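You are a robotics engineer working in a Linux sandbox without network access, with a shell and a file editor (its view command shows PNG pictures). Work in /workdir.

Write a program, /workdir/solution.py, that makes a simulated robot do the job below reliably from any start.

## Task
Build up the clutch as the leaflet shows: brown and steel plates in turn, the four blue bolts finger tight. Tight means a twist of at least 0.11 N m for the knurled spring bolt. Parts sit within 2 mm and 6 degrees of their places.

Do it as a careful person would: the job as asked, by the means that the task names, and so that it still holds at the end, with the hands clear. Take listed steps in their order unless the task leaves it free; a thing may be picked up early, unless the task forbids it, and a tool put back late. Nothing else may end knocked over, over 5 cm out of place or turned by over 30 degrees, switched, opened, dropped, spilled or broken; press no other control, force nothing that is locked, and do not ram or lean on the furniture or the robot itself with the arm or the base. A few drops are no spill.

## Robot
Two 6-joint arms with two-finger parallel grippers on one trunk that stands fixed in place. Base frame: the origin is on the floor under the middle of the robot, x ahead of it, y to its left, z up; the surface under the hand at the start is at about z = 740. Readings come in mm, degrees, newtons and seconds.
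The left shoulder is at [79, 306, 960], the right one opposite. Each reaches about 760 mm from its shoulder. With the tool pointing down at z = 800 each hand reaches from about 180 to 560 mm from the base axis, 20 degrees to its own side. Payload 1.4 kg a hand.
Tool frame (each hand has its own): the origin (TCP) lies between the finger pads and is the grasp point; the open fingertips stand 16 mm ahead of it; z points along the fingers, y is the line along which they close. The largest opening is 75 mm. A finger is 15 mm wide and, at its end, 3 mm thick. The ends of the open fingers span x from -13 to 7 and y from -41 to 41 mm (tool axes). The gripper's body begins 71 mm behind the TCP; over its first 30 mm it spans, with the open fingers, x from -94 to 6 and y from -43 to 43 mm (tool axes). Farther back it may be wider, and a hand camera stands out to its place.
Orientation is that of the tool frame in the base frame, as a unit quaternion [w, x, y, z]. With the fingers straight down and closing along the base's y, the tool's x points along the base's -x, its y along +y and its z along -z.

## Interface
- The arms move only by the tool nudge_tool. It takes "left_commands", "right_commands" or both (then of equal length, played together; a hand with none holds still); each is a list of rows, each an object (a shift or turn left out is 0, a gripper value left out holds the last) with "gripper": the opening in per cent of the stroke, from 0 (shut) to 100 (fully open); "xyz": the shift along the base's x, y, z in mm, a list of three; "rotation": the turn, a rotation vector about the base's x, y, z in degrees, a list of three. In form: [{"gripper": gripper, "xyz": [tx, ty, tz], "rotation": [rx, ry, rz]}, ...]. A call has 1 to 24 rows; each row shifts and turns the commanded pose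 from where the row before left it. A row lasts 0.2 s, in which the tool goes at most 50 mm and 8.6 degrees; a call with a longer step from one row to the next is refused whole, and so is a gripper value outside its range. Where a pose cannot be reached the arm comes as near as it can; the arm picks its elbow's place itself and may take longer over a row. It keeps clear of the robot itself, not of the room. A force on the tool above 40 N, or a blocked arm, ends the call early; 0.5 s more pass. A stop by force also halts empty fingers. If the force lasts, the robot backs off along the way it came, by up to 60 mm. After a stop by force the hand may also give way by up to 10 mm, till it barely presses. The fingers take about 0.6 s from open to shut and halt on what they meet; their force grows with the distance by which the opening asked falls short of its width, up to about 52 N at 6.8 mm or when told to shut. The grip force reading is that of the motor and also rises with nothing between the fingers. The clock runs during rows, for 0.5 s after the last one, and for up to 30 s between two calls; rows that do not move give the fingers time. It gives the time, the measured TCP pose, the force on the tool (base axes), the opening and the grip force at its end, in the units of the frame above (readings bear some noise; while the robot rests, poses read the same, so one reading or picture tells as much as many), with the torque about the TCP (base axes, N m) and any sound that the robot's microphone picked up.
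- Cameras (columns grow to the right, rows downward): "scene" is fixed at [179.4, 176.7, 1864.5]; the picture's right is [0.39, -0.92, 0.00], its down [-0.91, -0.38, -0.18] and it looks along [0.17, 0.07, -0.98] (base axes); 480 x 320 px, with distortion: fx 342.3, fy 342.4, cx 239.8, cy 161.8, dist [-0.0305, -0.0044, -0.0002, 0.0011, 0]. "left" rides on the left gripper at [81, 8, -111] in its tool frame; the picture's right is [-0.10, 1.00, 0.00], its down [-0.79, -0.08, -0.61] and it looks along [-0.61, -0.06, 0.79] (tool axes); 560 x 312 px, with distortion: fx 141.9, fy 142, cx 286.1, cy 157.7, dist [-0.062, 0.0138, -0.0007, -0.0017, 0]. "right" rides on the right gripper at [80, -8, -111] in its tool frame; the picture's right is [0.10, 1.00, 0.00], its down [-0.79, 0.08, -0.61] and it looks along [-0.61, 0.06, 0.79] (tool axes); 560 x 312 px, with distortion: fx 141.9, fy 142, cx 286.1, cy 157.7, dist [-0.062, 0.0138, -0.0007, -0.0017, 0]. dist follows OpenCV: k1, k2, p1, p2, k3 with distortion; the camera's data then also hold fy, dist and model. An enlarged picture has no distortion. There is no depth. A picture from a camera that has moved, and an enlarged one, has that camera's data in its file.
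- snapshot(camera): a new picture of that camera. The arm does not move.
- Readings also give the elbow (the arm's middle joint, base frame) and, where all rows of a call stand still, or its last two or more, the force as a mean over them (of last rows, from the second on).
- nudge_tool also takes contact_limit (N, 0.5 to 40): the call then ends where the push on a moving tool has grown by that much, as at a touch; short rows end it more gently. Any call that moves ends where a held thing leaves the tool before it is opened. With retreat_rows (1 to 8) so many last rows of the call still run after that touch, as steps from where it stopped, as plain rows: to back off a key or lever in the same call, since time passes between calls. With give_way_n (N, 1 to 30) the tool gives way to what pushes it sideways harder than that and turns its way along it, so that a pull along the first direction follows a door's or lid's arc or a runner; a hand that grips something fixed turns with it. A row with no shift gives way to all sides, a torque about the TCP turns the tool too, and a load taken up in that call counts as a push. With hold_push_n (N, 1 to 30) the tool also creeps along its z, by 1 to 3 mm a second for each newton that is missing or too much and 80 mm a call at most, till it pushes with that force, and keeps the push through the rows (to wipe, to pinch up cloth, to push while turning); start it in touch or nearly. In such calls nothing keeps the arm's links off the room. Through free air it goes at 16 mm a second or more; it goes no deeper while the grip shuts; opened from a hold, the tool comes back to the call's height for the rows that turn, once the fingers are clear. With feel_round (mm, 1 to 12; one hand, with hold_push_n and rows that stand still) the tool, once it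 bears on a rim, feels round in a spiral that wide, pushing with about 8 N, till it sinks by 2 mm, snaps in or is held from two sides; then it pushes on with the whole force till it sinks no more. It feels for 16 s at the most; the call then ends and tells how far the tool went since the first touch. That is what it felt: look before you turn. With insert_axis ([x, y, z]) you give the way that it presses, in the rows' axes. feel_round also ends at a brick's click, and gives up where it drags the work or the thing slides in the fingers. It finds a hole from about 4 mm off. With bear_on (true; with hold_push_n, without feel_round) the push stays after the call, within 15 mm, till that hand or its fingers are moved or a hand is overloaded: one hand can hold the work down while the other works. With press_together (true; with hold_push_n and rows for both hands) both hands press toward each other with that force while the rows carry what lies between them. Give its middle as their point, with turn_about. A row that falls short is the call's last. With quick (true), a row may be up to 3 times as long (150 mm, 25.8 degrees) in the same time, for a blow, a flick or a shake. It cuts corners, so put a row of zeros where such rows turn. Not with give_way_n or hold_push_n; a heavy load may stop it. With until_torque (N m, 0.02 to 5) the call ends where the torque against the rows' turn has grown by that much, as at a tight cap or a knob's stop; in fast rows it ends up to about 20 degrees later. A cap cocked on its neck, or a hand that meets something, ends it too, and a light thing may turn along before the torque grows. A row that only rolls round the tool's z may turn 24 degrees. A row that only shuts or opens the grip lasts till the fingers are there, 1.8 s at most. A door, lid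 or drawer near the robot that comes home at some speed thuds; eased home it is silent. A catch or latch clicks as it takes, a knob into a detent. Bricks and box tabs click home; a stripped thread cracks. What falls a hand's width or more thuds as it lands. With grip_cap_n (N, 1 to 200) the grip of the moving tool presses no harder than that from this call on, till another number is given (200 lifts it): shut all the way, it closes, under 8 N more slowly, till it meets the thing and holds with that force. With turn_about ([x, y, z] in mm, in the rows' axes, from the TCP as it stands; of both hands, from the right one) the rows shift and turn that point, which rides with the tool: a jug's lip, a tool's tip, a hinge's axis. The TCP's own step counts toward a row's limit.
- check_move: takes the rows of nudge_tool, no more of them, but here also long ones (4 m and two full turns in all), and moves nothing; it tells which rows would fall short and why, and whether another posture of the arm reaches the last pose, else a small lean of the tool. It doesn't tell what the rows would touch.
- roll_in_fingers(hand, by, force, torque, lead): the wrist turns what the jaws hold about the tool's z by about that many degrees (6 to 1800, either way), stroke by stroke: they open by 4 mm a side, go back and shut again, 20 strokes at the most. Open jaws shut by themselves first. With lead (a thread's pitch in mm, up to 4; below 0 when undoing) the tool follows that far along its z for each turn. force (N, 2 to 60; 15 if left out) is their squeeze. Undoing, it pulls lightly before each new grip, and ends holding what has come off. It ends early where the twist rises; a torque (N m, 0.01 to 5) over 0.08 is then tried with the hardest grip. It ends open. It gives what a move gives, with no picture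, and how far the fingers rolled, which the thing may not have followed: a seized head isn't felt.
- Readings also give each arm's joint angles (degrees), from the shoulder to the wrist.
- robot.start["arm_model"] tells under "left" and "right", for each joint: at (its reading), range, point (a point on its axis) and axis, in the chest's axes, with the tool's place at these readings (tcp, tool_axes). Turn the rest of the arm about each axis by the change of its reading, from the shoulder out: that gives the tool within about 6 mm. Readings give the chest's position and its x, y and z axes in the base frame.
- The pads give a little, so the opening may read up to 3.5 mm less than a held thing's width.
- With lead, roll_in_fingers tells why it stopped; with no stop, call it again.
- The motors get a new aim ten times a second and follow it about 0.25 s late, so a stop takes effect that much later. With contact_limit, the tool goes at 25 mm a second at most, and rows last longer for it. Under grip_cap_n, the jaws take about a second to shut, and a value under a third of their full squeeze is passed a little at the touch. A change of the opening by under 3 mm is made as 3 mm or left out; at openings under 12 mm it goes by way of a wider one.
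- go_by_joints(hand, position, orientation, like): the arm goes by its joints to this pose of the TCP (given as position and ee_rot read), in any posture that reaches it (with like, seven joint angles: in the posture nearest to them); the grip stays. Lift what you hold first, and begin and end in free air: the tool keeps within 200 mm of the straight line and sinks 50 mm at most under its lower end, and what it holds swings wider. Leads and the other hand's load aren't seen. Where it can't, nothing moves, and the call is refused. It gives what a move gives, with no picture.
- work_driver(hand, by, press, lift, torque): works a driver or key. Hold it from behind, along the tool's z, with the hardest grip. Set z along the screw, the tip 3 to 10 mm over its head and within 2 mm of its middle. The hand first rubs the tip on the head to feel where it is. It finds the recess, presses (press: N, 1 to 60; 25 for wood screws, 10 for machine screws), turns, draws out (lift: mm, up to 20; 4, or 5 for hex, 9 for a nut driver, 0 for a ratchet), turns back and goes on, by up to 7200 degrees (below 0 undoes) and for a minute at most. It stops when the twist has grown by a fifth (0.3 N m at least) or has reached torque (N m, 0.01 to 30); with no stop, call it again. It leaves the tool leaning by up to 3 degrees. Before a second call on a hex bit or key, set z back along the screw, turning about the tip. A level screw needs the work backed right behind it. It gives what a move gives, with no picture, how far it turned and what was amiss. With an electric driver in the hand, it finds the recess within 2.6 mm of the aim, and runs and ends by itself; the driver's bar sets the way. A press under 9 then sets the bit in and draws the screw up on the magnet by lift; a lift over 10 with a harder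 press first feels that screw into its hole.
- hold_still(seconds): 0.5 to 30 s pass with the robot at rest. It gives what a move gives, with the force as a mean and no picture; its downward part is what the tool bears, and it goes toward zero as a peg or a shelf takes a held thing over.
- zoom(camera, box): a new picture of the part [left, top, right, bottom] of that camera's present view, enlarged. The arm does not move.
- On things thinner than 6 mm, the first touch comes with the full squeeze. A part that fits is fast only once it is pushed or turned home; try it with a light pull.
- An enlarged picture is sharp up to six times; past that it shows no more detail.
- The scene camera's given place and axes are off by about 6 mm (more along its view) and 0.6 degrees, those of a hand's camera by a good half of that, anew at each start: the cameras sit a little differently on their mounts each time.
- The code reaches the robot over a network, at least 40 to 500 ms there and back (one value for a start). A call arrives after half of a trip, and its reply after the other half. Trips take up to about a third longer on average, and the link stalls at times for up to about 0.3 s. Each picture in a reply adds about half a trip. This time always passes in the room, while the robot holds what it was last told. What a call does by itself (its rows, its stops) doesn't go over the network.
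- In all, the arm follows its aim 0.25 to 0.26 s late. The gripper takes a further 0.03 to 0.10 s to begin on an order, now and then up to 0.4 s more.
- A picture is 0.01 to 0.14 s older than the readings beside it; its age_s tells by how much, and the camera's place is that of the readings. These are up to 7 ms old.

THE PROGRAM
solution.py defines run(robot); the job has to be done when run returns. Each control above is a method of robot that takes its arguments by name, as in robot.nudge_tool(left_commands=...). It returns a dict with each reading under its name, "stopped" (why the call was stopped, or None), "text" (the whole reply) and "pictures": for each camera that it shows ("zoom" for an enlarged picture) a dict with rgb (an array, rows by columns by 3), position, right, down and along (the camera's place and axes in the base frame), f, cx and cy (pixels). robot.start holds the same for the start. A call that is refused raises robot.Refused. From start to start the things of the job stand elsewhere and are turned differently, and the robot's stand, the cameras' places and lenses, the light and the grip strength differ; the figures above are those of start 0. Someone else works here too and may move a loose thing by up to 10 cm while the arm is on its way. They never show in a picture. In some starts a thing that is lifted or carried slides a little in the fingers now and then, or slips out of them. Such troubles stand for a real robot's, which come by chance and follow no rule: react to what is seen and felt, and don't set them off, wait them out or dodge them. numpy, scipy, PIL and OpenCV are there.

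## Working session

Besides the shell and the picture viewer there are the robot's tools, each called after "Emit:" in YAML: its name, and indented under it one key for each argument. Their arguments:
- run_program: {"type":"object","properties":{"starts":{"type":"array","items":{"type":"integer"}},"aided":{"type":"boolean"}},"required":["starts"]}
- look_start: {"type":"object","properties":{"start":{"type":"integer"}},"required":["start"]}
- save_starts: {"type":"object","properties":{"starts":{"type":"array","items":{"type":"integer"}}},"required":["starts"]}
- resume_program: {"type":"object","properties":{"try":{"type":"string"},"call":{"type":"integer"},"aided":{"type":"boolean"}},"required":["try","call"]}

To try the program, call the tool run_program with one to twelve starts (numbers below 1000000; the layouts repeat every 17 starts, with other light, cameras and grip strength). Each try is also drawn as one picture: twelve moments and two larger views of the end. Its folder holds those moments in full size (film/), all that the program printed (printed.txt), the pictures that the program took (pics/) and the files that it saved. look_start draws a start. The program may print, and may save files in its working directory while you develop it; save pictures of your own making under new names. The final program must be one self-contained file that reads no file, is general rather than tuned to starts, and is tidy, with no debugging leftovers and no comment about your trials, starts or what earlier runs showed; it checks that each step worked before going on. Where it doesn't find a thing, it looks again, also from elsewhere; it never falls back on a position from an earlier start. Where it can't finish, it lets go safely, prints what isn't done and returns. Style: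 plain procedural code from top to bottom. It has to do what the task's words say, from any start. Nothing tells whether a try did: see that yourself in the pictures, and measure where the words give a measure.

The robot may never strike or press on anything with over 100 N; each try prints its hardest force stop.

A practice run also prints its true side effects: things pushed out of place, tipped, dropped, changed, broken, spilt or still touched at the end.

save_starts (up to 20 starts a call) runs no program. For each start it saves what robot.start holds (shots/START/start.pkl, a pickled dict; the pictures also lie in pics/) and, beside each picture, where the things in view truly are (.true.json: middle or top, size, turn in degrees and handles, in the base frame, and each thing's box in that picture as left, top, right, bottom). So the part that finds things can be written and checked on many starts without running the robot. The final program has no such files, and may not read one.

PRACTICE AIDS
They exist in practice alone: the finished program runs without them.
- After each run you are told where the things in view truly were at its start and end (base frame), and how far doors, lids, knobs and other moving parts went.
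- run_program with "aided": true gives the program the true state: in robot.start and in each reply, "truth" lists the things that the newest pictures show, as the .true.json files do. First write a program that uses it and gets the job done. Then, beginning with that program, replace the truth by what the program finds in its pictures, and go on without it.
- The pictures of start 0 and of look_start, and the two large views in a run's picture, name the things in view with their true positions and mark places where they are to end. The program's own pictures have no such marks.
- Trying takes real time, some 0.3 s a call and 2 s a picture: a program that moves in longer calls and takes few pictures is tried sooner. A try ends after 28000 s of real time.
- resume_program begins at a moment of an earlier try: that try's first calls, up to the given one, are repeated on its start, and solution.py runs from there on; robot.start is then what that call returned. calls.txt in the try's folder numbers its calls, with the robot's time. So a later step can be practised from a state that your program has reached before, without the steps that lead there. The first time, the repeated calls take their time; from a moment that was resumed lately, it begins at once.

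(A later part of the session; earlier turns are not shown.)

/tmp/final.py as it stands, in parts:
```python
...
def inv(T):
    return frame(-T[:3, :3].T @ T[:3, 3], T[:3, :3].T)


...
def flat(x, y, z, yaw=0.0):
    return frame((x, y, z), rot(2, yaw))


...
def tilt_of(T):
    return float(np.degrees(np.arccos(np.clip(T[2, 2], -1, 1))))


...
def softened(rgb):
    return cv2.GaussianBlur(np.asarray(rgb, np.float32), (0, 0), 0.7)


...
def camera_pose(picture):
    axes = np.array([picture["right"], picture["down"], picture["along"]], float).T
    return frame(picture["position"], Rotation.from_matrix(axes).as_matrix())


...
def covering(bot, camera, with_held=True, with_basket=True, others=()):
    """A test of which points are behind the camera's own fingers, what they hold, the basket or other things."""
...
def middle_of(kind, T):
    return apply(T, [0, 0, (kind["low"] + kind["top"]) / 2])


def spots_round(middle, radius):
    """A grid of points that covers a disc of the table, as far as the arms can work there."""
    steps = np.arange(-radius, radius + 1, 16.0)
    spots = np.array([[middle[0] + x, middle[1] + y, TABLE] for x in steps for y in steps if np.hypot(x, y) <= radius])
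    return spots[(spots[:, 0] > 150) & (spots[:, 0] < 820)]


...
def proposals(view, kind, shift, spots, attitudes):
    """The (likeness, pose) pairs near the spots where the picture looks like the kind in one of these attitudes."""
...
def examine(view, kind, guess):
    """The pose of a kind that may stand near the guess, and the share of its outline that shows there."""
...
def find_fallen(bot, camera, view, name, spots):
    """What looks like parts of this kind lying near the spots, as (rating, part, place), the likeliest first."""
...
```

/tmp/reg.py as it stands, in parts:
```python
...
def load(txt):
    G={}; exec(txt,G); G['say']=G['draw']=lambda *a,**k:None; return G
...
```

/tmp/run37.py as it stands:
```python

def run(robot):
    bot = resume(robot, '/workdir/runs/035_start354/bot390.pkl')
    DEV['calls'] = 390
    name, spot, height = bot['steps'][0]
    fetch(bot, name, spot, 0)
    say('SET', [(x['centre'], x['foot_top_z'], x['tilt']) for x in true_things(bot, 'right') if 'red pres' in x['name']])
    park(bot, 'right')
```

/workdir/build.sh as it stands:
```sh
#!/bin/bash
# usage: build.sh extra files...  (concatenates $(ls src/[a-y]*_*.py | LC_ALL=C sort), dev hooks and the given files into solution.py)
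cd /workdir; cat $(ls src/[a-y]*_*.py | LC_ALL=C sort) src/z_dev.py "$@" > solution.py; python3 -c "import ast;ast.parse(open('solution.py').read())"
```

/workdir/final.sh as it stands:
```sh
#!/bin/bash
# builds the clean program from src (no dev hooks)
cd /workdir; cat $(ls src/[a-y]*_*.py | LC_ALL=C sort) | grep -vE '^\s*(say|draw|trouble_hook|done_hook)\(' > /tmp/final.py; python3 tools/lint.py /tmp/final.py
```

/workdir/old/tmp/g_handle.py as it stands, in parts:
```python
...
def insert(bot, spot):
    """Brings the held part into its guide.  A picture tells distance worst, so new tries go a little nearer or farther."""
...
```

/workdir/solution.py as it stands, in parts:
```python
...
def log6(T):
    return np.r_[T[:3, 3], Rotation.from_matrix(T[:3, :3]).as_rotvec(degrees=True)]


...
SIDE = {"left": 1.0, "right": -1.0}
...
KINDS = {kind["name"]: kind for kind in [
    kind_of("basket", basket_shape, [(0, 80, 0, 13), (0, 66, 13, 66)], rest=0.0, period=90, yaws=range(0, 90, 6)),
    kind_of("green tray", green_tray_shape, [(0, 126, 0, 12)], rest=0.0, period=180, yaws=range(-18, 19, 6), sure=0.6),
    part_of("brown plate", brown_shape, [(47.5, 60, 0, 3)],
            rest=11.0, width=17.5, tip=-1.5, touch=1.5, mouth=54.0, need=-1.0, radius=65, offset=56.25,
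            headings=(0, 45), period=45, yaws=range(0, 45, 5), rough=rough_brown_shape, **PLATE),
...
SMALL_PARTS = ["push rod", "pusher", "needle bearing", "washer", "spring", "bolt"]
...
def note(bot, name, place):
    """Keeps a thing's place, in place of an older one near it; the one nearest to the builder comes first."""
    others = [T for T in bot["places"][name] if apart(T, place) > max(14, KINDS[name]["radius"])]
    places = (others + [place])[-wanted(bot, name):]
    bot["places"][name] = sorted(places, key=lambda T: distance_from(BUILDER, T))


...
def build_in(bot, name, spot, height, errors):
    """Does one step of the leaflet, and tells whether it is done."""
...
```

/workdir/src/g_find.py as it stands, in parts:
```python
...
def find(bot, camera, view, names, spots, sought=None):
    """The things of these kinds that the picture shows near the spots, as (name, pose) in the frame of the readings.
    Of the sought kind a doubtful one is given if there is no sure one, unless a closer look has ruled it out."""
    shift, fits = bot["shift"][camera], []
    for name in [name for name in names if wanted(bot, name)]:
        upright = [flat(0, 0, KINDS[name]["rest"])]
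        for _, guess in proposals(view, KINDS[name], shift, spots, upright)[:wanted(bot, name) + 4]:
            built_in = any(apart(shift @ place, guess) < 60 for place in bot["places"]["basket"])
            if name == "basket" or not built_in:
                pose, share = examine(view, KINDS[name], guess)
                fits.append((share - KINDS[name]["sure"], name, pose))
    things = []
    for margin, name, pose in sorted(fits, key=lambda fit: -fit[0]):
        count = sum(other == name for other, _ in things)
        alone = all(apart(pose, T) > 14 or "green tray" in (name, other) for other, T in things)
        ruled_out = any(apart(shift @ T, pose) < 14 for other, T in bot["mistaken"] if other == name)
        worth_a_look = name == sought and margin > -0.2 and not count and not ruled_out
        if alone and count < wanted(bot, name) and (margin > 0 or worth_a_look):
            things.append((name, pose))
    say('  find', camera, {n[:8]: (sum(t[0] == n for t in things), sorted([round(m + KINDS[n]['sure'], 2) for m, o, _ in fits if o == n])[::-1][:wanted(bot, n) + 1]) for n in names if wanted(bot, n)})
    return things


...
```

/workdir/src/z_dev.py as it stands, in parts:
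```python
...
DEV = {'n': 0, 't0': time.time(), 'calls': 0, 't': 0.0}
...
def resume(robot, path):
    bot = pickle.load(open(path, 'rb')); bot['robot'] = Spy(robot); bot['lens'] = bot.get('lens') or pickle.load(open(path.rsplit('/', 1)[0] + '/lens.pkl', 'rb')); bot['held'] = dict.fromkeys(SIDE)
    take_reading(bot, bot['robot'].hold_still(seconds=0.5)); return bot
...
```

```bash
cd /workdir; python3 - <<'E'
import json,glob,numpy as np
fs=sorted(glob.glob('runs/042_start871/pics/*_zoom.json'),key=lambda s:int(s.split('/')[-1].split('_')[0]))
last=None
for f in fs:
    n=int(f.split('/')[-1].split('_')[0])
    if n<440: continue
    d=json.load(open(f))
    p=np.round(d['position']).tolist()
    if p[2]<1500 and n<700: print(n,p,round(d['f']),np.round(d['along'],2))
E
sed -n 1,50p src/f_look.py; sed -n 1,49p src/z_dev.py | grep -n "keep" -A6; grep -n "def pick" -A45 src/h_handle.py
```

```text
449 [348.0, -3.0, 863.0] 236 [ 0.69 -0.72 -0.01]
485 [361.0, 10.0, 854.0] 234 [ 0.71 -0.7  -0.01]
523 [362.0, 10.0, 855.0] 235 [ 0.71 -0.7  -0.02]
561 [361.0, 9.0, 855.0] 235 [ 0.71 -0.7  -0.02]
599 [361.0, 10.0, 854.0] 235 [ 0.71 -0.7  -0.01]
636 [360.0, 9.0, 854.0] 234 [ 0.72 -0.7  -0.02]
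674 [360.0, 10.0, 856.0] 236 [ 0.71 -0.7  -0.02]


# ---------------------------------------------------------------- taking pictures

def outline(T, radius, low, high):
    """Points round an upright cylinder at T."""
    return apply(T, [polar(radius, a, z) for a in range(0, 360, 30) for z in (low, high)])


def covering(bot, camera, with_held=True, with_basket=True, others=()):
    """A test of which points are behind the camera's own fingers, what they hold, the basket or other things."""
    tool, held = bot["pose"][camera], bot["held"].get(camera)
    eye = (tool @ bot["mount"][camera])[:3, 3]
    opening = max(bot["opening"].get(camera, 0), held["part"]["width"] if held else 0)
    things = [(T, KINDS[name]["solids"]) for name, T in others]
    if held and with_held:
        things.append((tool @ held["pose"], held["part"]["solids"]))
    if with_basket:
        things += [(bot["shift"][camera] @ place, bot["solids"]) for place in bot["places"]["basket"]]

    def hidden(points):
        covered = np.zeros(len(points), bool)
        if camera in SIDE:
            start = apply(inv(tool), eye)
            rays = apply(inv(tool), points) - start
            length = np.linalg.norm(rays, axis=1)[:, None, None]
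            along = 65 + np.linspace(0, 1, 30)[None, :, None] * (np.minimum(length - 2, 175) - 65)
            covered = in_fingers(start + along * rays[:, None] / length, opening, 0.7 if with_held else 0.0).any(1)
        for T, solids in things:
            covered |= behind_solids(apply(inv(T), points), apply(inv(T), eye), solids)
        return covered
    return hidden


def pixels_of(bot, camera, points):
    """Where the points lie in the camera's plain picture, and that picture's size."""
    lens = bot["lens"][camera]
    size = np.array(lens["rgb"].shape[1::-1], float)
    seen = apply(inv(bot["pose"][camera] @ bot["mount"][camera]), points)
    seen = np.c_[np.clip(seen[:, :2] / np.maximum(seen[:, 2:], 20), -0.65 * size / lens["f"], 0.65 * size / lens["f"]),
                 np.ones(len(seen))]
    matrix = np.array([[lens["f"], 0, lens["cx"]], [0, lens["fy"], lens["cy"]], [0, 0, 1]], float)
    pixels = cv2.projectPoints(seen, np.zeros(3), np.zeros(3), matrix, np.array(lens["dist"], float))[0]
    return pixels.reshape(-1, 2), size


def enlarged(bot, camera, low, high):
    picture = bot["robot"].zoom(camera=camera, box=[int(round(v)) for v in np.r_[low, high]])["pictures"]["zoom"]
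    bot["pose"][camera] = camera_pose(picture) @ inv(bot["given mount"][camera])
    return {"image": picture["rgb"], "f": float(picture["f"]), "grey": bot["grey"],
42:def keep(bot):
43-    pickle.dump({k: v for k, v in bot.items() if k not in ('robot', 'reply', 'held', 'lens', 'first scene')}, open('bot%d.pkl' % DEV['calls'], 'wb'))
44-def done_hook(bot, name, spot):
45-    t = true_things(bot) if 'truth' in bot['robot'].start else []; b = [x for x in t if 'basket' in x['name']]
46-    if b:
47-        c = b[0]['centre']; t = [x for x in t if WORD.get(name, name) in x['name'] and np.hypot(x['centre'][0] - c[0], x['centre'][1] - c[1]) < 70]
48-        say('TRUE', name, c[:2], b[0]['yaw'], [(x['centre'][0] - c[0], x['centre'][1] - c[1], x['foot_top_z'], x['tilt']) for x in t])
49:    say('DONE', len(STEPS) - len(bot['steps']), name, 'real %d cpu %d' % (time.time() - DEV['t0'], time.process_time())); keep(bot)
418:def pick(bot, part, place, target):
419-    """Takes the part at a place, by the route that suits what a close look shows.  Gives that plan."""
420-    name, noted, looked = part["name"], place, set()
421-    far = distance_from(BUILDER, place) > EASY_REACH + 65 * (name == "brown plate")
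422-    things, level, hand = [entry for entry in noted_parts(bot) if entry[0] in SMALL_PARTS], False, None
423-    for side in SIDE if name in SMALL_PARTS else ():
424-        bot["shift"][side] = bot["last shift"].get((side, landmark_for(bot, place)), bot["shift"][side])
425-    for turn in range(5):
426-        plan = choose_route(bot, part, place, things, target, far, hand if len(looked) == len(SIDE) else None)
427-        goal = plan["site"]["pose"] @ plan["grasp"]
428-        top = part_outline(part, plan["site"]["pose"])[:, 2].max()
429-        hover = raised(goal, top - fingertips(goal, 0)[:, 2].min() + 45)
430-        opening = plan["part"]["width"] + part["gap"]
431-        if plan["hand"] == hand and (turn > 1 or angle_between(bot["pose"][hand], hover) < 15):
432-            break
433-        hand = plan["hand"]
434-        park(bot, OTHER[hand])
435-        travel(bot, hand, hover, opening)
436-        part, place, things, level = look_round(bot, hand, part, place)
437-        looked.add(hand)
438-    else:
439-        raise RuntimeError(f"neither hand gets at the {name}")
440-    here = bot["pose"][hand]
441-    if apart(here, hover) > 12 or angle_between(here, hover) > 25 or abs(bot["opening"][hand] - opening) > 3:
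442-        travel(bot, hand, hover, opening)
443-    origin = flat(*(place if level else noted)[:2, 3], TABLE + part["rest"])
444-    if name in SOCKET_TOPS and not part["fallen"]:
445-        bot["sockets"].append((name, origin))
446-    up = grip(bot, plan, things, level)
447-    bot["loose"] = None
448-    if not part["fallen"]:
449-        forget(bot, name, place)
450-        bot["vacated"] += [(name, origin)] * all(apart(origin, T) > part["radius"] + 10 for _, T in bot["vacated"])
451-    lift(bot, hand, 40, up)
452-    return plan
453-
454-
455-# ---------------------------------------------------------------- setting parts down
456-
457-def see_target(bot, hand, target, radius=7):
458-    """Looks at the target's landmark.  Gives the picture if the held part is in it, too."""
459-    held = bot["held"][hand]
460-    near = apart(bot["places"][target["landmark"]][0], target["place"]) < 60
461-    more = part_outline(held["part"], bot["pose"][hand] @ held["pose"], 3) if near else np.zeros((0, 3))
462-    first = target["landmark"]
463-    others = [(other, 40) for other in LANDMARKS if other != first and not target["guided"]]
```

View /workdir/runs/042_start871/pics/485_zoom.png

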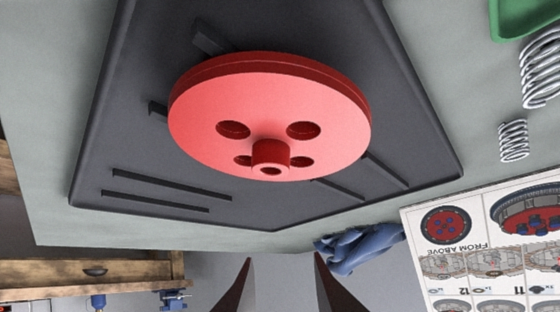

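```bash
cd /workdir; sed -n 50,54p src/f_look.py; ./build.sh >/dev/null 2>&1; cp solution.py /tmp/devsol.py; cp old/solution_E.py solution.py; cat > /tmp/q1.py <<'E'
import sys,pickle,json,numpy as np,time
sys.path.insert(0,'/tmp')
import os; os.chdir('/tmp')
import devsol as S
from PIL import Image
d='/workdir/runs/042_start871/'
bot=pickle.load(open(d+'bot441.pkl','rb')); bot['held']=dict.fromkeys(S.SIDE)
j=json.load(open(d+'pics/485_zoom.json')); print(j.keys())
print(bot['mistaken'][-1][1].round(1), bot['shift']['left'].round(3), S.log6(bot['shift']['left']))
print({k:v for k,v in S.KINDS['pressure plate'].items() if not callable(v) and k!='solids'})
E
python3 /tmp/q1.py
```

```text
    return {"image": picture["rgb"], "f": float(picture["f"]), "grey": bot["grey"],
            "centre": np.array([picture["cx"], picture["cy"]], float),
            "camera": bot["pose"][camera] @ bot["mount"][camera], "hidden": covering(bot, camera), "slopes": {}}


dict_keys(['position', 'right', 'down', 'along', 'f', 'cx', 'cy', 'age_s'])
[[ 7.000e-01 -7.000e-01  0.000e+00  4.607e+02]
 [ 7.000e-01  7.000e-01  0.000e+00 -8.700e+01]
 [ 0.000e+00  0.000e+00  1.000e+00  7.440e+02]
 [ 0.000e+00  0.000e+00  0.000e+00  1.000e+00]] [[ 9.9900e-01 -3.3000e-02  2.4000e-02 -1.6657e+01]
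 [ 3.3000e-02  9.9900e-01  2.0000e-02 -3.5993e+01]
 [-2.5000e-02 -1.9000e-02  1.0000e+00  1.8732e+01]
 [ 0.0000e+00  0.0000e+00  0.0000e+00  1.0000e+00]] [-16.6571844  -35.99321895  18.73151299  -1.11969861   1.40225846
   1.88515319]
{'width': 23.8, 'tip': 23.0, 'touch': 28.5, 'mouth': 66.0, 'need': 25.0, 'gap': 16.0, 'offset': 0.0, 'headings': (0, 5), 'loose': 1.0, 'pitch': 3.0, 'extra': 3.0, 'tolerance': 0.9, 'stands': ['steel plate', 'brown plate'], 'tilts': (0, 14, 27), 'press': 0.0, 'squeeze': 200, 'slant': 0.0, 'deeper': 0.0, 'name': 'pressure plate', 'rest': 4.0, 'sure': 0.7, 'period': 90, 'yaws': range(0, 90, 10), 'radius': 58, 'low': 0, 'top': 33.8, 'fallen': False}
```

```bash
cd /workdir; cat > /tmp/q2.py <<'E'
import sys,pickle,json,numpy as np,time
sys.path.insert(0,'/tmp')
import os; os.chdir('/tmp')
import devsol as S
from PIL import Image
S.say=lambda *a: print(*a)
d='/workdir/runs/042_start871/'
for b,n in [(441,485),(406,449),(478,523)]:
    bot=pickle.load(open(d+'bot%d.pkl'%b,'rb')); bot['held']=dict.fromkeys(S.SIDE)
    j=json.load(open(d+'pics/%d_zoom.json'%n)); img=np.array(Image.open(d+'pics/%d_zoom.png'%n).convert('RGB'))
    pic={**j,'rgb':img}
    print('pose diff',(S.camera_pose(pic)@S.inv(bot['given mount']['left'])-bot['pose']['left'])[:3,3].round(1))
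    view={"image":S.softened(img),"f":j['f'],"grey":bot['grey'],"centre":np.array([j['cx'],j['cy']]),"camera":bot['pose']['left']@bot['mount']['left'],"hidden":S.covering(bot,'left'),"slopes":{}}
    place=bot['mistaken'][-1][1]; part=S.KINDS['pressure plate']; shift=bot['shift']['left']
    spots=S.spots_round(S.middle_of(part,place),48)
    t=time.time()
    for l,g in S.proposals(view,part,shift,spots,[S.flat(0,0,part['rest'])])[:5]:
        p,s=S.examine(view,part,g)
        p2,s2=S.examine(view,part,p)
        p3,s3=S.examine(view,part,p2)
        print(' prop',round(l,2),(S.inv(shift)@g)[:3,3].round(1),'->',round(s,2),(S.inv(shift)@p)[:3,3].round(1),round(S.tilt_of(S.inv(shift)@p),1),'->',round(s2,2),round(s3,2),(S.inv(shift)@p3)[:3,3].round(1),round(S.tilt_of(S.inv(shift)@p3),1))
    print(time.time()-t); t=time.time()
    r=S.find_fallen(bot,'left',view,'pressure plate',spots)
    print([(round(a,2),T[:3,3].round(1),round(S.tilt_of(T),1)) for a,_,T in r],time.time()-t)
E
timeout 120 python3 /tmp/q2.py
```

```text
pose diff [0. 0. 0.]
 prop 0.26 [485.4 -90.5 730. ] -> 0.35 [481.1 -94.9 727.7] 3.9 -> 0.91 0.91 [455.9 -82.8 738.8] 7.7
 prop 0.25 [452.  -89.2 730. ] -> 0.36 [457.7 -93.1 727.4] 2.0 -> 0.91 0.91 [455.9 -82.8 738.8] 7.7
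 prop 0.21 [430.1 -43.7 758. ] -> 0.3 [438.4 -50.8 750.5] 0.4 -> 0.33 0.32 [448.6 -64.3 743.3] 1.7
 prop 0.2 [455.3 -63.2 744. ] -> 0.29 [460.2 -66.6 739.9] 1.1 -> 0.29 0.28 [459.9 -66.6 740.1] 1.2
 prop 0.15 [ 456.9 -116.8  730. ] -> 0.23 [ 455.2 -110.2  729.8] 4.4 -> 0.33 0.82 [456.2 -83.4 738.5] 7.6
5.031327486038208
  fallen left pressure plate 29 [(0.82, [455.0, -85.0, 16.0], 8), (0.81, [455.0, -85.0, 16.0], 8), (0.28, [458.0, -71.0, 23.0], 8), (0.2, [489.0, -63.0, 23.0], 15)]
[(np.float64(0.82), array([455.9, -82.8, 738.8]), 7.7), (np.float64(0.81), array([455.9, -82.8, 738.8]), 7.7)] 8.810818672180176
pose diff [0. 0. 0.]
 prop 0.25 [451.4 -87.5 730. ] -> 0.32 [459.9 -91.6 725.4] 0.6 -> 0.93 0.92 [455.4 -82.5 738. ] 7.7
 prop 0.24 [485.  -88.3 730. ] -> 0.36 [496.1 -96.7 719.5] 2.4 -> 0.35 0.36 [495.9 -96.6 719.7] 2.5
 prop 0.19 [434.  -50.4 758. ] -> 0.31 [440.5 -56.9 751.3] 3.4 -> 0.3 0.3 [440.5 -56.9 751.4] 3.5
 prop 0.16 [436.7 -78.4 758. ] -> 0.24 [435.9 -80.3 756.5] 2.2 -> 0.27 0.93 [455.4 -82.5 738. ] 7.7
 prop 0.13 [407.9 -65.  744. ] -> 0.22 [405.6 -61.1 746.9] 2.1 -> 0.22 0.22 [405.6 -60.6 746.8] 3.1
6.206672430038452
  fallen left pressure plate 29 [(0.8, [455.0, -85.0, 15.0], 8), (0.8, [455.0, -85.0, 15.0], 8), (0.8, [455.0, -85.0, 15.0], 8), (0.3, [441.0, -58.0, 28.0], 4)]
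[(np.float64(0.8), array([455.4, -82.5, 738. ]), 7.7), (np.float64(0.8), array([455.3, -82.5, 738. ]), 7.7), (np.float64(0.8), array([455.4, -82.6, 738. ]), 7.7)] 12.27668023109436
pose diff [0. 0. 0.]
 prop 0.26 [485.6 -90.6 730. ] -> 0.31 [ 494.7 -101.1  721.6] 3.2 -> 0.33 0.33 [ 493.4 -100.6  722.6] 3.7
 prop 0.25 [452.2 -89.3 730. ] -> 0.35 [458.6 -94.  726.2] 1.3 -> 0.9 0.9 [456.1 -82.9 738.7] 7.7
 prop 0.21 [430.3 -43.8 758. ] -> 0.29 [437.9 -50.4 751.1] 0.7 -> 0.32 0.33 [445.1 -62.9 745.1] 2.1
 prop 0.2 [456.9 -62.1 744. ] -> 0.29 [460.1 -66.6 740.2] 1.2 -> 0.29 0.28 [459.7 -66.4 740.4] 1.2
 prop 0.15 [486.7 -49.5 730. ] -> 0.17 [483.5 -48.  733.2] 0.4 -> 0.17 0.17 [483.5 -48.2 732.9] 1.3
7.881253480911255
  fallen left pressure plate 29 [(0.79, [456.0, -85.0, 15.0], 8), (0.79, [456.0, -85.0, 15.0], 8), (0.3, [427.0, -38.0, 30.0], 6), (0.3, [460.0, -72.0, 22.0], 9)]
[(np.float64(0.79), array([456. , -82.8, 738.7]), 7.7), (np.float64(0.79), array([456. , -82.8, 738.7]), 7.7)] 12.03718876838684
```

```bash
cd /workdir; python3 - <<'E'
p='src/g_find.py'; s=open(p).read()
old='''                fits.append((share - KINDS[name]["sure"], name, pose))
    things = []
'''
new='''                fits.append((share - KINDS[name]["sure"], name, pose))
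    if camera in SIDE and names == [sought] and sought not in SMALL_PARTS and all(fit[0] <= 0 for fit in fits):
        # A plate that lies askew needs a second fit, which begins where the first has ended.
        again = [examine(view, KINDS[sought], pose) for _, _, pose in fits]
        fits += [(share - KINDS[sought]["sure"], sought, pose) for pose, share in again]
    things = []
'''
assert s.count(old)==1
open(p,'w').write(s.replace(old,new))
E
./build.sh >/dev/null 2>&1; cp solution.py /tmp/devsol.py; cp old/solution_E.py solution.py
cat > /tmp/q3.py <<'E'
import sys,pickle,json,numpy as np,time
sys.path.insert(0,'/tmp')
import os; os.chdir('/tmp')
import devsol as S
from PIL import Image
S.say=lambda *a: print(*a)
d='/workdir/runs/042_start871/'
b,n=int(sys.argv[1]),int(sys.argv[2])
bot=pickle.load(open(d+'bot%d.pkl'%b,'rb')); bot['held']=dict.fromkeys(S.SIDE)
j=json.load(open(d+'pics/%d_zoom.json'%n)); img=np.array(Image.open(d+'pics/%d_zoom.png'%n).convert('RGB'))
view={"image":S.softened(img),"f":j['f'],"grey":bot['grey'],"centre":np.array([j['cx'],j['cy']]),"camera":bot['pose']['left']@bot['mount']['left'],"hidden":S.covering(bot,'left'),"slopes":{}}
place=bot['mistaken'].pop()[1]; part=S.KINDS['pressure plate']; shift=bot['shift']['left']
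spots=S.spots_round(S.middle_of(part,place),48)
r=S.find(bot,'left',view,['pressure plate'],spots,'pressure plate')
print(b,[((S.inv(shift)@T)[:3,3].round(1),round(S.tilt_of(S.inv(shift)@T),1)) for _,T in r])
E
for a in "406 449" "441 485" "478 523" "515 561" "552 599" "589 636"; do (OMP_NUM_THREADS=1 timeout 60 python3 /tmp/q3.py $a) & done; wait
sed -n 365,416p src/h_handle.py; grep -n "real" runs/042_start871/log.txt | tail -2 | cut -c1-120; for r in runs/03[6-9]_* runs/040_*; do echo $r $(stat -c '%w | %y' $r/solution.py | cut -c12-19) $(stat -c '%y' $r/film.png | cut -c12-19) $(wc -l < $r/calls.txt); done 2>/dev/null | head -20; cat /tmp/run39.py
```

```text
  find left {'pressure': (1, [0.91, 0.91])}
441 [(array([455.9, -82.9, 738.8]), 7.6)]
  find left {'pressure': (1, [0.91, 0.35])}
589 [(array([456.2, -82.7, 738.6]), 7.7)]
  find left {'pressure': (1, [0.9, 0.9])}
552 [(array([456.1, -82.9, 738.7]), 7.6)]
  find left {'pressure': (1, [0.93, 0.36])}
406 [(array([455.4, -82.6, 737.9]), 7.7)]
  find left {'pressure': (1, [0.9, 0.37])}
515 [(array([455.7, -83.3, 738.6]), 7.7)]
  find left {'pressure': (1, [0.9, 0.35])}
478 [(array([456.1, -82.9, 738.6]), 7.7)]
def grip(bot, plan, things, level):
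    """From over the part: comes down round it and grips it.  Gives the way up."""
    hand, part, site, planned = plan["hand"], plan["part"], plan["site"], plan["site"]["pose"]
    shift, pose, grasp = inv(site["back"]), planned, plan["grasp"]
    things = [(name, shift @ T) for name, T in things]
    along_axis = tilt_of(site["back"] @ pose) < 50 and plan["target"] is not None
    up = pose[:3, 2] if along_axis else shift[:3, 2]
    to_floor = part["fallen"] and (part["top"] < 5 or sink_of(site, pose @ grasp) > -2.5)
    press = (part["press"] + min(len(site["failed"]), 3)) * to_floor
    if to_floor:
        grasp = inv(pose) @ raised(pose @ grasp, sink_of(site, pose @ grasp) * (part["top"] > 5) - press, up)
    clear = (part_outline(part, pose) @ up).max() - (fingertips(pose @ grasp, 0) @ up).min() + 5
    tumbled = part.get("tilt", 0) > 0
    level, slide = level or "tilt" in part, 5.0 if not tumbled else 0.5 if part["name"] == "push rod" else 2.0
    upright = shift[:3, 2] if level else pose[:3, 2]
    tilt = (0.15 if part["name"] == "bolt" else 0.6) if level else 4.0 if part["fallen"] else 1.5
    bot["failed grips"].append(site["back"] @ pose @ grasp)
    move(bot, hand, way_down(hand, raised(pose @ grasp, clear + 3, up), 13))

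    def sight():
        nonlocal pose
        expected = with_tilt(pose, upright, part.get("tilt", 0))
        for radius in (7, 21):
            view = {**look(bot, hand, part_outline(part, pose, radius)), "hidden": covering(bot, hand, others=things)}
            seen, share = search(view, part["shape"], pose, resting(expected, slide, tilt, 3), radius, (0,), 0.9,
                                 expected, not tumbled)
            draw(view, part["shape"], seen, share, part["name"])
            say('   part', share, log6(inv(expected) @ seen))
            if share > 0.4 - 0.07 * tumbled:
                pose = seen
                spin = 0.0 if part["period"] else yaw_of(inv(planned) @ pose)
                return {"goal": pose @ flat(0, 0, 0, -spin) @ grasp, "up": pose[:3, 2] if along_axis else up,
                        "point": [0, 0, FINGER_END]}
        raise RuntimeError(f"the {part['name']} is lost from sight")

    ground = 3 + 1.5 * press + part["radius"] * (to_floor and tumbled)
    seen = steer(bot, hand, sight, -part["deeper"], clear, 1.6 + 0.8 * part["fallen"], (-1.5, 1.2),
                 2.0 + 2 * part["fallen"], ground)
    taken, pivot = inv(bot["pose"][hand]) @ pose, plan["pivot"]
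    if play(bot, hand, [grip_row(0)], grip_cap_n=part["squeeze"]):
        send(bot, hand, [grip_row(0)])
    say('grip', bot['opening'][hand], bot['reply'][hand + '_finger_force'], log6(plan['grasp'] @ taken))
    if not -5 < bot["opening"][hand] - part["width"] < 2:
        send(bot, hand, [grip_row(part["width"] + part["gap"])])
        raise RuntimeError(f"the fingers missed the {part['name']}")
    bot["failed grips"].pop()
    taken = frame([0, -apply(taken, pivot)[1], 0]) @ taken
    bot["held"][hand] = {"part": part, "pose": taken, "taken": taken, "play": play_in_fingers(part, taken, pivot),
                         "seen": False, "for basket": bool(plan["target"]) and plan["target"]["guided"],
                         "origin": bot["pose"][hand], "ways tried": 0}
    return seen["up"]

320:[ 550 c351] DONE 10 needle bearing real 1163 cpu 95
349:[ 588 c378] DONE 11 washer real 1265 cpu 101
runs/036_start345 02:00:15 00:00:00 370
runs/037_start354 02:18:15 00:00:00 423
runs/038_start510 02:45:11 00:00:00 1587
runs/038_start512 02:47:00 00:00:00 366
runs/038_start513 02:43:46 00:00:00 1066
runs/038_start514 02:47:10 00:00:00 1404
runs/038_start515 02:43:38 00:00:00 1162
runs/038_start516 02:43:46 00:00:00 978
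runs/038_start518 02:43:47 00:00:00 1097
runs/038_start519 02:47:04 00:00:00 1060
runs/038_start521 02:45:06 00:00:00 995
runs/038_start523 02:46:44 00:00:00 1180
runs/038_start524 02:45:13 00:00:00 1175
runs/038_start526 02:45:15 00:00:00 764
runs/040_start109 05:30:13 00:00:00 47
runs/040_start353 05:30:52 00:00:00 47
runs/040_start510 05:30:10 00:00:00 70
runs/040_start512 05:31:36 00:00:00 71
runs/040_start523 05:30:53 00:00:00 43
runs/040_start607 05:30:53 00:00:00 50


def run(robot):
    bot = connect(robot)
    for hand in SIDE: calibrate_mount(bot, hand)
    show = lambda: {n: [np.round(T[:2, 3]).astype(int).tolist() + [round(yaw_of(T))] * (n in LANDMARKS) for T in v] for n, v in bot['places'].items() if v}
    survey_table(bot, 'brown plate'); say('PLACES', show())
    print('t', DEV['t'], {n: len(v) for n, v in bot['places'].items() if v}, show()['basket'], show().get('green tray'))
    survey_tray(bot, 'push rod'); say('PLACES', show())
    print('t', DEV['t'], {n: len(v) for n, v in bot['places'].items() if v and n in SMALL_PARTS}, show().get('push rod'))
    keep(bot)
    raise SystemError('end of the survey test')
```

```bash
cd /workdir; stat -c '%y %n' /tmp/run37.py runs/037_start354/solution.py runs/037_start354/log.txt runs/037_start354/printed.txt runs/036_start345/printed.txt | cut -c12-19,36-; ./final.sh && cp /tmp/final.py solution.py && cp /tmp/final.py old/solution_F.py; diff old/solution_E.py solution.py; cat build.sh; sed -n 1,41p src/z_dev.py; cat /tmp/run42.py | head -30
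```

```text
02:16:54 /tmp/run37.py
02:18:15 runs/037_start354/solution.py
02:31:02 runs/037_start354/log.txt
02:18:16 runs/037_start354/printed.txt
02:11:18 runs/036_start345/printed.txt
unused globals []
unused local brown_shape {'eye'}
unused local rough_brown_shape {'eye'}
unused local steel_shape {'eye'}
longest line 120 lines 2414
1090a1091,1094
>     if camera in SIDE and names == [sought] and sought not in SMALL_PARTS and all(fit[0] <= 0 for fit in fits):
>         # A plate that lies askew needs a second fit, which begins where the first has ended.
>         again = [examine(view, KINDS[sought], pose) for _, _, pose in fits]
>         fits += [(share - KINDS[sought]["sure"], sought, pose) for pose, share in again]
#!/bin/bash
# usage: build.sh extra files...  (concatenates $(ls src/[a-y]*_*.py | LC_ALL=C sort), dev hooks and the given files into solution.py)
cd /workdir; cat $(ls src/[a-y]*_*.py | LC_ALL=C sort) src/z_dev.py "$@" > solution.py; python3 -c "import ast;ast.parse(open('solution.py').read())"


# ---- development hooks (not part of the final program)
import time, pickle, traceback
DEV = {'n': 0, 't0': time.time(), 'calls': 0, 't': 0.0}
def say(*a):
    print('[%4d c%d]' % (DEV['t'], DEV['calls']), *[np.round(x, 2).tolist() if isinstance(x, (np.ndarray, float)) else x for x in a], file=open('log.txt', 'a'))
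def draw(view, shape, T, share, label):
    if 'im' not in view['slopes']: view['slopes']['im'] = [cv2.resize(np.clip(view['image'], 0, 255).astype(np.uint8)[:, :, ::-1], None, fx=1.5, fy=1.5, interpolation=cv2.INTER_CUBIC), 0]
    im = view['slopes']['im']; E, px, n = edges_in_view(view, T, visible(view, shape, T))
    if len(E):
        off, st = match_edges(view, px, n, E[:, 6:], 2)
        for u, o, s in zip(px, off, st):
            cv2.circle(im[0], tuple(np.round(((u + .5) * 1.5 - .5) * 8).astype(int)), 6, (0, 255, 0) if s > 0 and abs(o) < 1 else (0, 0, 255), -1, cv2.LINE_AA, 3)
    im[1] += 1
    cv2.putText(im[0], '%s %.2f' % (label, share), (4, 18 * im[1]), 0, .5, (0, 255, 255), 1)
    cv2.imwrite('v%04d.jpg' % DEV['calls'], im[0], [1, 80])
_enlarged = enlarged
def enlarged(bot, camera, low, high):
    v = _enlarged(bot, camera, low, high); h = bot['held'].get(camera); DEV['n'] += 1
    pickle.dump(dict(n=DEV['n'], call=DEV['calls'], hand=camera, camera=v['camera'], pose=bot['pose'][camera], mount=bot['mount'][camera], opening=bot['opening'].get(camera, 0), shift=bot['shift'][camera],
                     places={k: bot['places'][k] for k in ('basket', 'green tray')}, solids=bot['solids'], held=h and {k: h[k] for k in h if k != 'part'}, name=h and h['part']['name'], step=len(STEPS) - len(bot['steps'])), open('views.pkl', 'ab'))
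    return v
class Spy:
    def __init__(self, robot): self.r = robot; self.start = robot.start; self.Refused = robot.Refused
    def __getattr__(self, k):
        f = getattr(self.r, k)
        def g(**a):
            if time.time() - DEV['t0'] > DEV.get('limit', 10800): raise TimeoutError('dev limit')
            DEV['calls'] += 1; r = f(**a); DEV['t'] = r.get('t', DEV['t'])
            if r.get('stopped'): say('STOP', r['stopped'], r.get('left_wrist_force'), r.get('right_wrist_force'))
            for l in r.get('text', '').split('\n'):
                if 'sound' in l or 'short' in l: say('TEXT', l[:200])
            return r
        return g
_connect = connect
def connect(robot):
    pickle.dump(robot.start['pictures'], open('lens.pkl', 'wb')); return _connect(Spy(robot))
def true_things(bot, camera='left'):
    t = bot['robot'].snapshot(camera=camera).get('truth') or []; return t['things'] if isinstance(t, dict) else t
WORD = {'pressure plate': 'red pres', 'push rod': 'rod', 'needle bearing': 'bearing', 'spring': 'clutch spring', 'brown plate': 'brown', 'steel plate': 'steel'}

DEV['limit'] = 2280
_done = done_hook
def done_hook(bot, name, spot):
    _done(bot, name, spot)
    if len(STEPS) - len(bot['steps']) >= DEV['stop']: raise TimeoutError('done')
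def run(robot):
    t = robot.start.get('truth') or []; t = t['things'] if isinstance(t, dict) else t
    b = [x['centre'][:2] for x in t if 'basket' in x['name']]
    DEV['stop'] = 99
    if b and min(np.hypot(b[0][0] - x, b[0][1] - y) for x, y in [(499, 291), (501, 162), (548, 131), (586, 148), (598, 156)]) < 4:
        STEPS[:] = STEPS[-4:] + STEPS[:-4]; DEV['stop'] = 4; say('BOLTS FIRST')
    try: _run(robot)
    except TimeoutError: say('LIMIT')
    except Exception: say('CRASH', traceback.format_exc())
    raise SystemError('partial test, ended on purpose')
```

```bash
cd /workdir; cat > /tmp/run43.py <<'E'

DEV['limit'] = 230
def run(robot):
    bot = resume(robot, '/workdir/runs/042_start871/bot406.pkl')
    DEV['calls'] = 406; bot['first scene'] = None
    note(bot, *bot['mistaken'].pop())
    name, spot, height = bot['steps'][0]
    try:
        print('built in:', name, build_in(bot, name, spot, height, (RuntimeError, ValueError, cv2.error, robot.Refused)))
    except TimeoutError: print('time limit of the partial test')
    raise SystemError('partial test, ended on purpose')
E
./build.sh /tmp/run43.py && python3 -c "
import pickle;b=pickle.load(open('runs/042_start871/bot406.pkl','rb'));print(b['steps'][0],b['loose'],len(b['mistaken']),b['places']['pressure plate'])"; (setsid nohup sh -c 'sleep 150; cp /workdir/old/solution_F.py /workdir/solution.py' >/dev/null 2>&1 &)
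```

```text
('pressure plate', array([0., 0.]), 35.0) None 1 []
```

Emit:
resume_program:
  try: "042_start871"
  call: 406

```text
start 871: the program crashed; ended at 656 s after 0 calls; force stops 0; side effects: none; picture: runs/043_start871/film.png
truly, at the start (base frame, mm): clutch basket on its stand middle [669.0, 135.0, 773.0], turned 176.0 degrees; brown friction plate middle [625.0, 502.0, 752.0], turned -64.0 degrees; steel drive plate middle [616.0, -105.0, 752.0], turned -91.0 degrees; brown friction plate middle [633.0, 348.0, 752.0], turned -64.0 degrees; steel drive plate middle [462.0, -102.0, 752.0], turned -91.0 degrees; brown friction plate middle [471.0, 493.0, 752.0], turned -64.0 degrees; steel drive plate middle [459.0, -256.0, 752.0], turned -91.0 degrees; brown friction plate middle [480.0, 339.0, 752.0], turned -64.0 degrees; clutch pusher middle [404.0, 150.0, 754.0], turned -92.0 degrees; needle thrust bearing middle [403.0, 98.0, 752.0], turned -92.0 degrees; thrust washer middle [401.0, 46.0, 752.0], turned -92.0 degrees; red pressure plate middle [644.0, -257.0, 761.0], turned -114.0 degrees; clutch spring middle [624.0, 16.0, 755.0], turned -146.0 degrees; clutch spring middle [497.0, 198.0, 759.0], turned 24.0 degrees; clutch spring middle [540.0, 28.0, 755.0], turned 0.0 degrees; clutch spring middle [552.0, 116.0, 755.0], turned 41.0 degrees
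truly, at the end (base frame, mm): clutch basket on its stand middle [669.0, 135.0, 773.0], turned 176.0 degrees; brown friction plate middle [669.0, 135.0, 781.0], turned -94.0 degrees; steel drive plate middle [669.0, 136.0, 783.0], turned -65.0 degrees; brown friction plate middle [668.0, 135.0, 776.0], turned -94.0 degrees; steel drive plate middle [669.0, 136.0, 774.0], turned -64.0 degrees; brown friction plate middle [669.0, 136.0, 785.0], turned -94.0 degrees; steel drive plate middle [669.0, 135.0, 778.0], turned -65.0 degrees; brown friction plate middle [669.0, 135.0, 771.0], turned -94.0 degrees; clutch pusher middle [669.0, 136.0, 787.0], turned -102.0 degrees; needle thrust bearing middle [669.0, 136.0, 787.0], turned -101.0 degrees; thrust washer middle [669.0, 136.0, 789.0], turned -94.0 degrees; red pressure plate middle [459.0, -90.0, 766.0], turned -133.0 degrees; clutch spring middle [624.0, 16.0, 755.0], turned -146.0 degrees; clutch spring middle [497.0, 198.0, 759.0], turned 24.0 degrees; clutch spring middle [540.0, 28.0, 755.0], turned 0.0 degrees; clutch spring middle [552.0, 116.0, 755.0], turned 41.0 degrees
Traceback (most recent call last):
  File "solution.py", line 2516, in run
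    bot = resume(robot, '/workdir/runs/042_start871/bot406.pkl')
  File "solution.py", line 2507, in resume
    take_reading(bot, bot['robot'].hold_still(seconds=0.5)); return bot
                      ~~~~~~~~~~~~~~~~~~~~~~~^^^^^^^^^^^^^
  File "solution.py", line 2477, in g
    if time.time() - DEV['t0'] > DEV.get('limit', 10800): raise TimeoutError('dev limit')
                                                          ^^^^^^^^^^^^^^^^^^^^^^^^^^^^^^^
TimeoutError: dev limit
```

```bash
cd /workdir; python3 - <<'E'
s=open('/tmp/run43.py').read()
s=s.replace("DEV['limit'] = 230\n","").replace("DEV['calls'] = 406;","DEV['t0'] = time.time(); DEV['limit'] = 170; DEV['calls'] = 406;")
open('/tmp/run43.py','w').write(s)
E
./build.sh /tmp/run43.py; tail -10 solution.py; (setsid nohup sh -c 'sleep 60; cp /workdir/old/solution_F.py /workdir/solution.py' >/dev/null 2>&1 &)
```

```text
def run(robot):
    bot = resume(robot, '/workdir/runs/042_start871/bot406.pkl')
    DEV['t0'] = time.time(); DEV['limit'] = 170; DEV['calls'] = 406; bot['first scene'] = None
    note(bot, *bot['mistaken'].pop())
    name, spot, height = bot['steps'][0]
    try:
        print('built in:', name, build_in(bot, name, spot, height, (RuntimeError, ValueError, cv2.error, robot.Refused)))
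    except TimeoutError: print('time limit of the partial test')
    raise SystemError('partial test, ended on purpose')
```

Emit:
resume_program:
  try: "042_start871"
  call: 406

```text
start 871: the program crashed; ended at 707 s after 35 calls; force stops 0; side effects: none; picture: runs/044_start871/film.png
truly, at the start (base frame, mm): clutch basket on its stand middle [669.0, 135.0, 773.0], turned 176.0 degrees; brown friction plate middle [625.0, 502.0, 752.0], turned -64.0 degrees; steel drive plate middle [616.0, -105.0, 752.0], turned -91.0 degrees; brown friction plate middle [633.0, 348.0, 752.0], turned -64.0 degrees; steel drive plate middle [462.0, -102.0, 752.0], turned -91.0 degrees; brown friction plate middle [471.0, 493.0, 752.0], turned -64.0 degrees; steel drive plate middle [459.0, -256.0, 752.0], turned -91.0 degrees; brown friction plate middle [480.0, 339.0, 752.0], turned -64.0 degrees; clutch pusher middle [404.0, 150.0, 754.0], turned -92.0 degrees; needle thrust bearing middle [403.0, 98.0, 752.0], turned -92.0 degrees; thrust washer middle [401.0, 46.0, 752.0], turned -92.0 degrees; red pressure plate middle [644.0, -257.0, 761.0], turned -114.0 degrees; clutch spring middle [624.0, 16.0, 755.0], turned -146.0 degrees; clutch spring middle [497.0, 198.0, 759.0], turned 24.0 degrees; clutch spring middle [540.0, 28.0, 755.0], turned 0.0 degrees; clutch spring middle [552.0, 116.0, 755.0], turned 41.0 degrees
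truly, at the end (base frame, mm): clutch basket on its stand middle [669.0, 135.0, 773.0], turned 176.0 degrees; brown friction plate middle [669.0, 135.0, 781.0], turned -94.0 degrees; brown friction plate middle [668.0, 135.0, 776.0], turned -94.0 degrees; brown friction plate middle [669.0, 136.0, 785.0], turned -94.0 degrees; brown friction plate middle [669.0, 135.0, 771.0], turned -94.0 degrees; red pressure plate middle [669.0, 136.0, 792.0], turned -94.0 degrees; clutch spring middle [624.0, 16.0, 755.0], turned -146.0 degrees; clutch spring middle [497.0, 198.0, 759.0], turned 24.0 degrees; clutch spring middle [540.0, 28.0, 755.0], turned 0.0 degrees; clutch spring middle [552.0, 116.0, 755.0], turned 41.0 degrees; knurled spring bolt middle [450.0, 200.0, 757.0], turned -92.0 degrees; knurled spring bolt middle [449.0, 148.0, 757.0], turned -92.0 degrees; knurled spring bolt middle [447.0, 96.0, 757.0], turned -92.0 degrees; knurled spring bolt middle [445.0, 44.0, 757.0], turned -92.0 degrees; clutch leaflet middle [883.0, 87.0, 873.0], turned -88.0 degrees; clutch spring tray middle [448.0, 122.0, 749.0], turned -92.0 degrees
built in: pressure plate True
Traceback (most recent call last):
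  File "solution.py", line 2522, in run
    raise SystemError('partial test, ended on purpose')
SystemError: partial test, ended on purpose
```

```bash
cd /workdir; cp old/solution_F.py solution.py; cut -c1-170 runs/044_start871/log.txt | tail -45; python3 -c "import ast;ast.parse(open('solution.py').read());print('parses')"; grep -cE "\bsay\(|[^h]draw\(|SystemError|_hook|pickle|[^_]open\(" solution.py; diff old/solution_E.py solution.py | wc -l
```

```text
[ 657 c406] plan left pressure plate [672.0, 133.0, 806.0] w 23.8 head -43 lean 52 52 cost 3 71
[ 659 c408]   find left {'pressure': (1, [0.92, 0.91])}
[ 659 c408] found pressure plate [22.01, 4.19, -12.81, -1.81, -8.42, 91.38] 7.72 1 False
[ 659 c408] plan left pressure plate [672.0, 133.0, 806.0] w 23.8 head -52 lean 47 52 cost 7 71
[ 670 c411]    part 0.96 [0.15, -1.34, 0.1, -0.15, -0.09, 0.36]
[ 670 c411]    steer -0.0 aside [1.14, -1.84, -0.24] above 20.2 turn 0.67 pressed 0.0
[ 672 c413]    part 0.86 [-0.86, -0.38, 0.24, -0.09, -0.11, -0.21]
[ 672 c413]    steer -0.0 aside [-0.49, -0.38, 0.02] above -0.42 turn 0.59 pressed 0.0
[ 674 c414] grip 22.9 54.0 [-0.33, -0.44, 0.46, -0.34, -0.46, 0.15]
[ 676 c415] bring left pressure plate 180 31.75 [15.0, 52.68, 72.78, 3.1, 90.42, 2.49]
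[ 680 c417]    basket 0.81 ([0.92, -0.2, -2.18, -0.21, -0.18, -0.17], np.float64(1.0))
[ 680 c418]    held 0.74 [-0.18, 0.03, 0.12, 0.08, 0.22, 0.34] 22.9
[ 683 c420]    basket 0.81 
[ 683 c420]    held 0.78 [-0.28, 0.29, 0.01, 0.12, 0.17, -0.1] 22.9
[ 683 c420]    steer 3.5 aside [0.33, -0.92, 0.02] above 11.76 turn 0.55 pressed 0.0
[ 686 c422]    basket 0.83 
[ 686 c422]    held 0.76 [-0.33, 0.21, 0.0, 0.11, 0.16, 0.07] 22.9
[ 686 c422]    steer 3.5 aside [0.39, -1.14, 0.03] above 4.69 turn 0.51 pressed 0.0
[ 689 c424]    basket 0.81 
[ 689 c424]    held 0.79 [-0.29, 0.29, 0.06, 0.17, 0.2, -0.09] 22.9
[ 689 c424]    steer 3.5 aside [-0.64, -0.98, 0.03] above 2.78 turn 0.6 pressed 0.0
[ 692 c426]    basket 0.8 
[ 692 c426]    held 0.76 [-0.33, 0.27, 0.0, 0.14, 0.16, 0.03] 22.9
[ 692 c426]    steer 3.5 aside [-0.07, -0.24, 0.01] above 3.45 turn 0.68 pressed 0.0
[ 694 c428]    basket 0.77 
[ 694 c428]    lower -2.5 aside [-0.13, -0.17, 0.01] above -1.38 [0.3, -0.7, 0.5]
[ 695 c430]    basket 0.74 
[ 695 c430]    lower -8.0 aside [-0.51, -0.03, 0.01] above -6.94 [-0.5, -0.4, 0.7]
[ 698 c432]    basket 0.7 
[ 698 c432]    lower -19.0 aside [-0.32, -0.03, 0.01] above -19.6 [-3.3, 0.5, 0.5]
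[ 700 c434]    basket 0.71 
[ 700 c434]    lower -26.0 aside [-0.22, 0.35, -0.01] above -24.91 [0.4, -0.6, 0.8]
[ 701 c436]    basket 0.74 
[ 701 c436]    lower -29.0 aside [-0.66, 0.49, -0.0] above -27.98 [-0.6, -0.7, 0.6]
[ 707 c440]    basket 0.63 
[ 707 c440] SEAT pressure plate 0.97 [-0.25, 0.28, -0.16, -0.02, -0.06, -0.28]
parses
0
5
```

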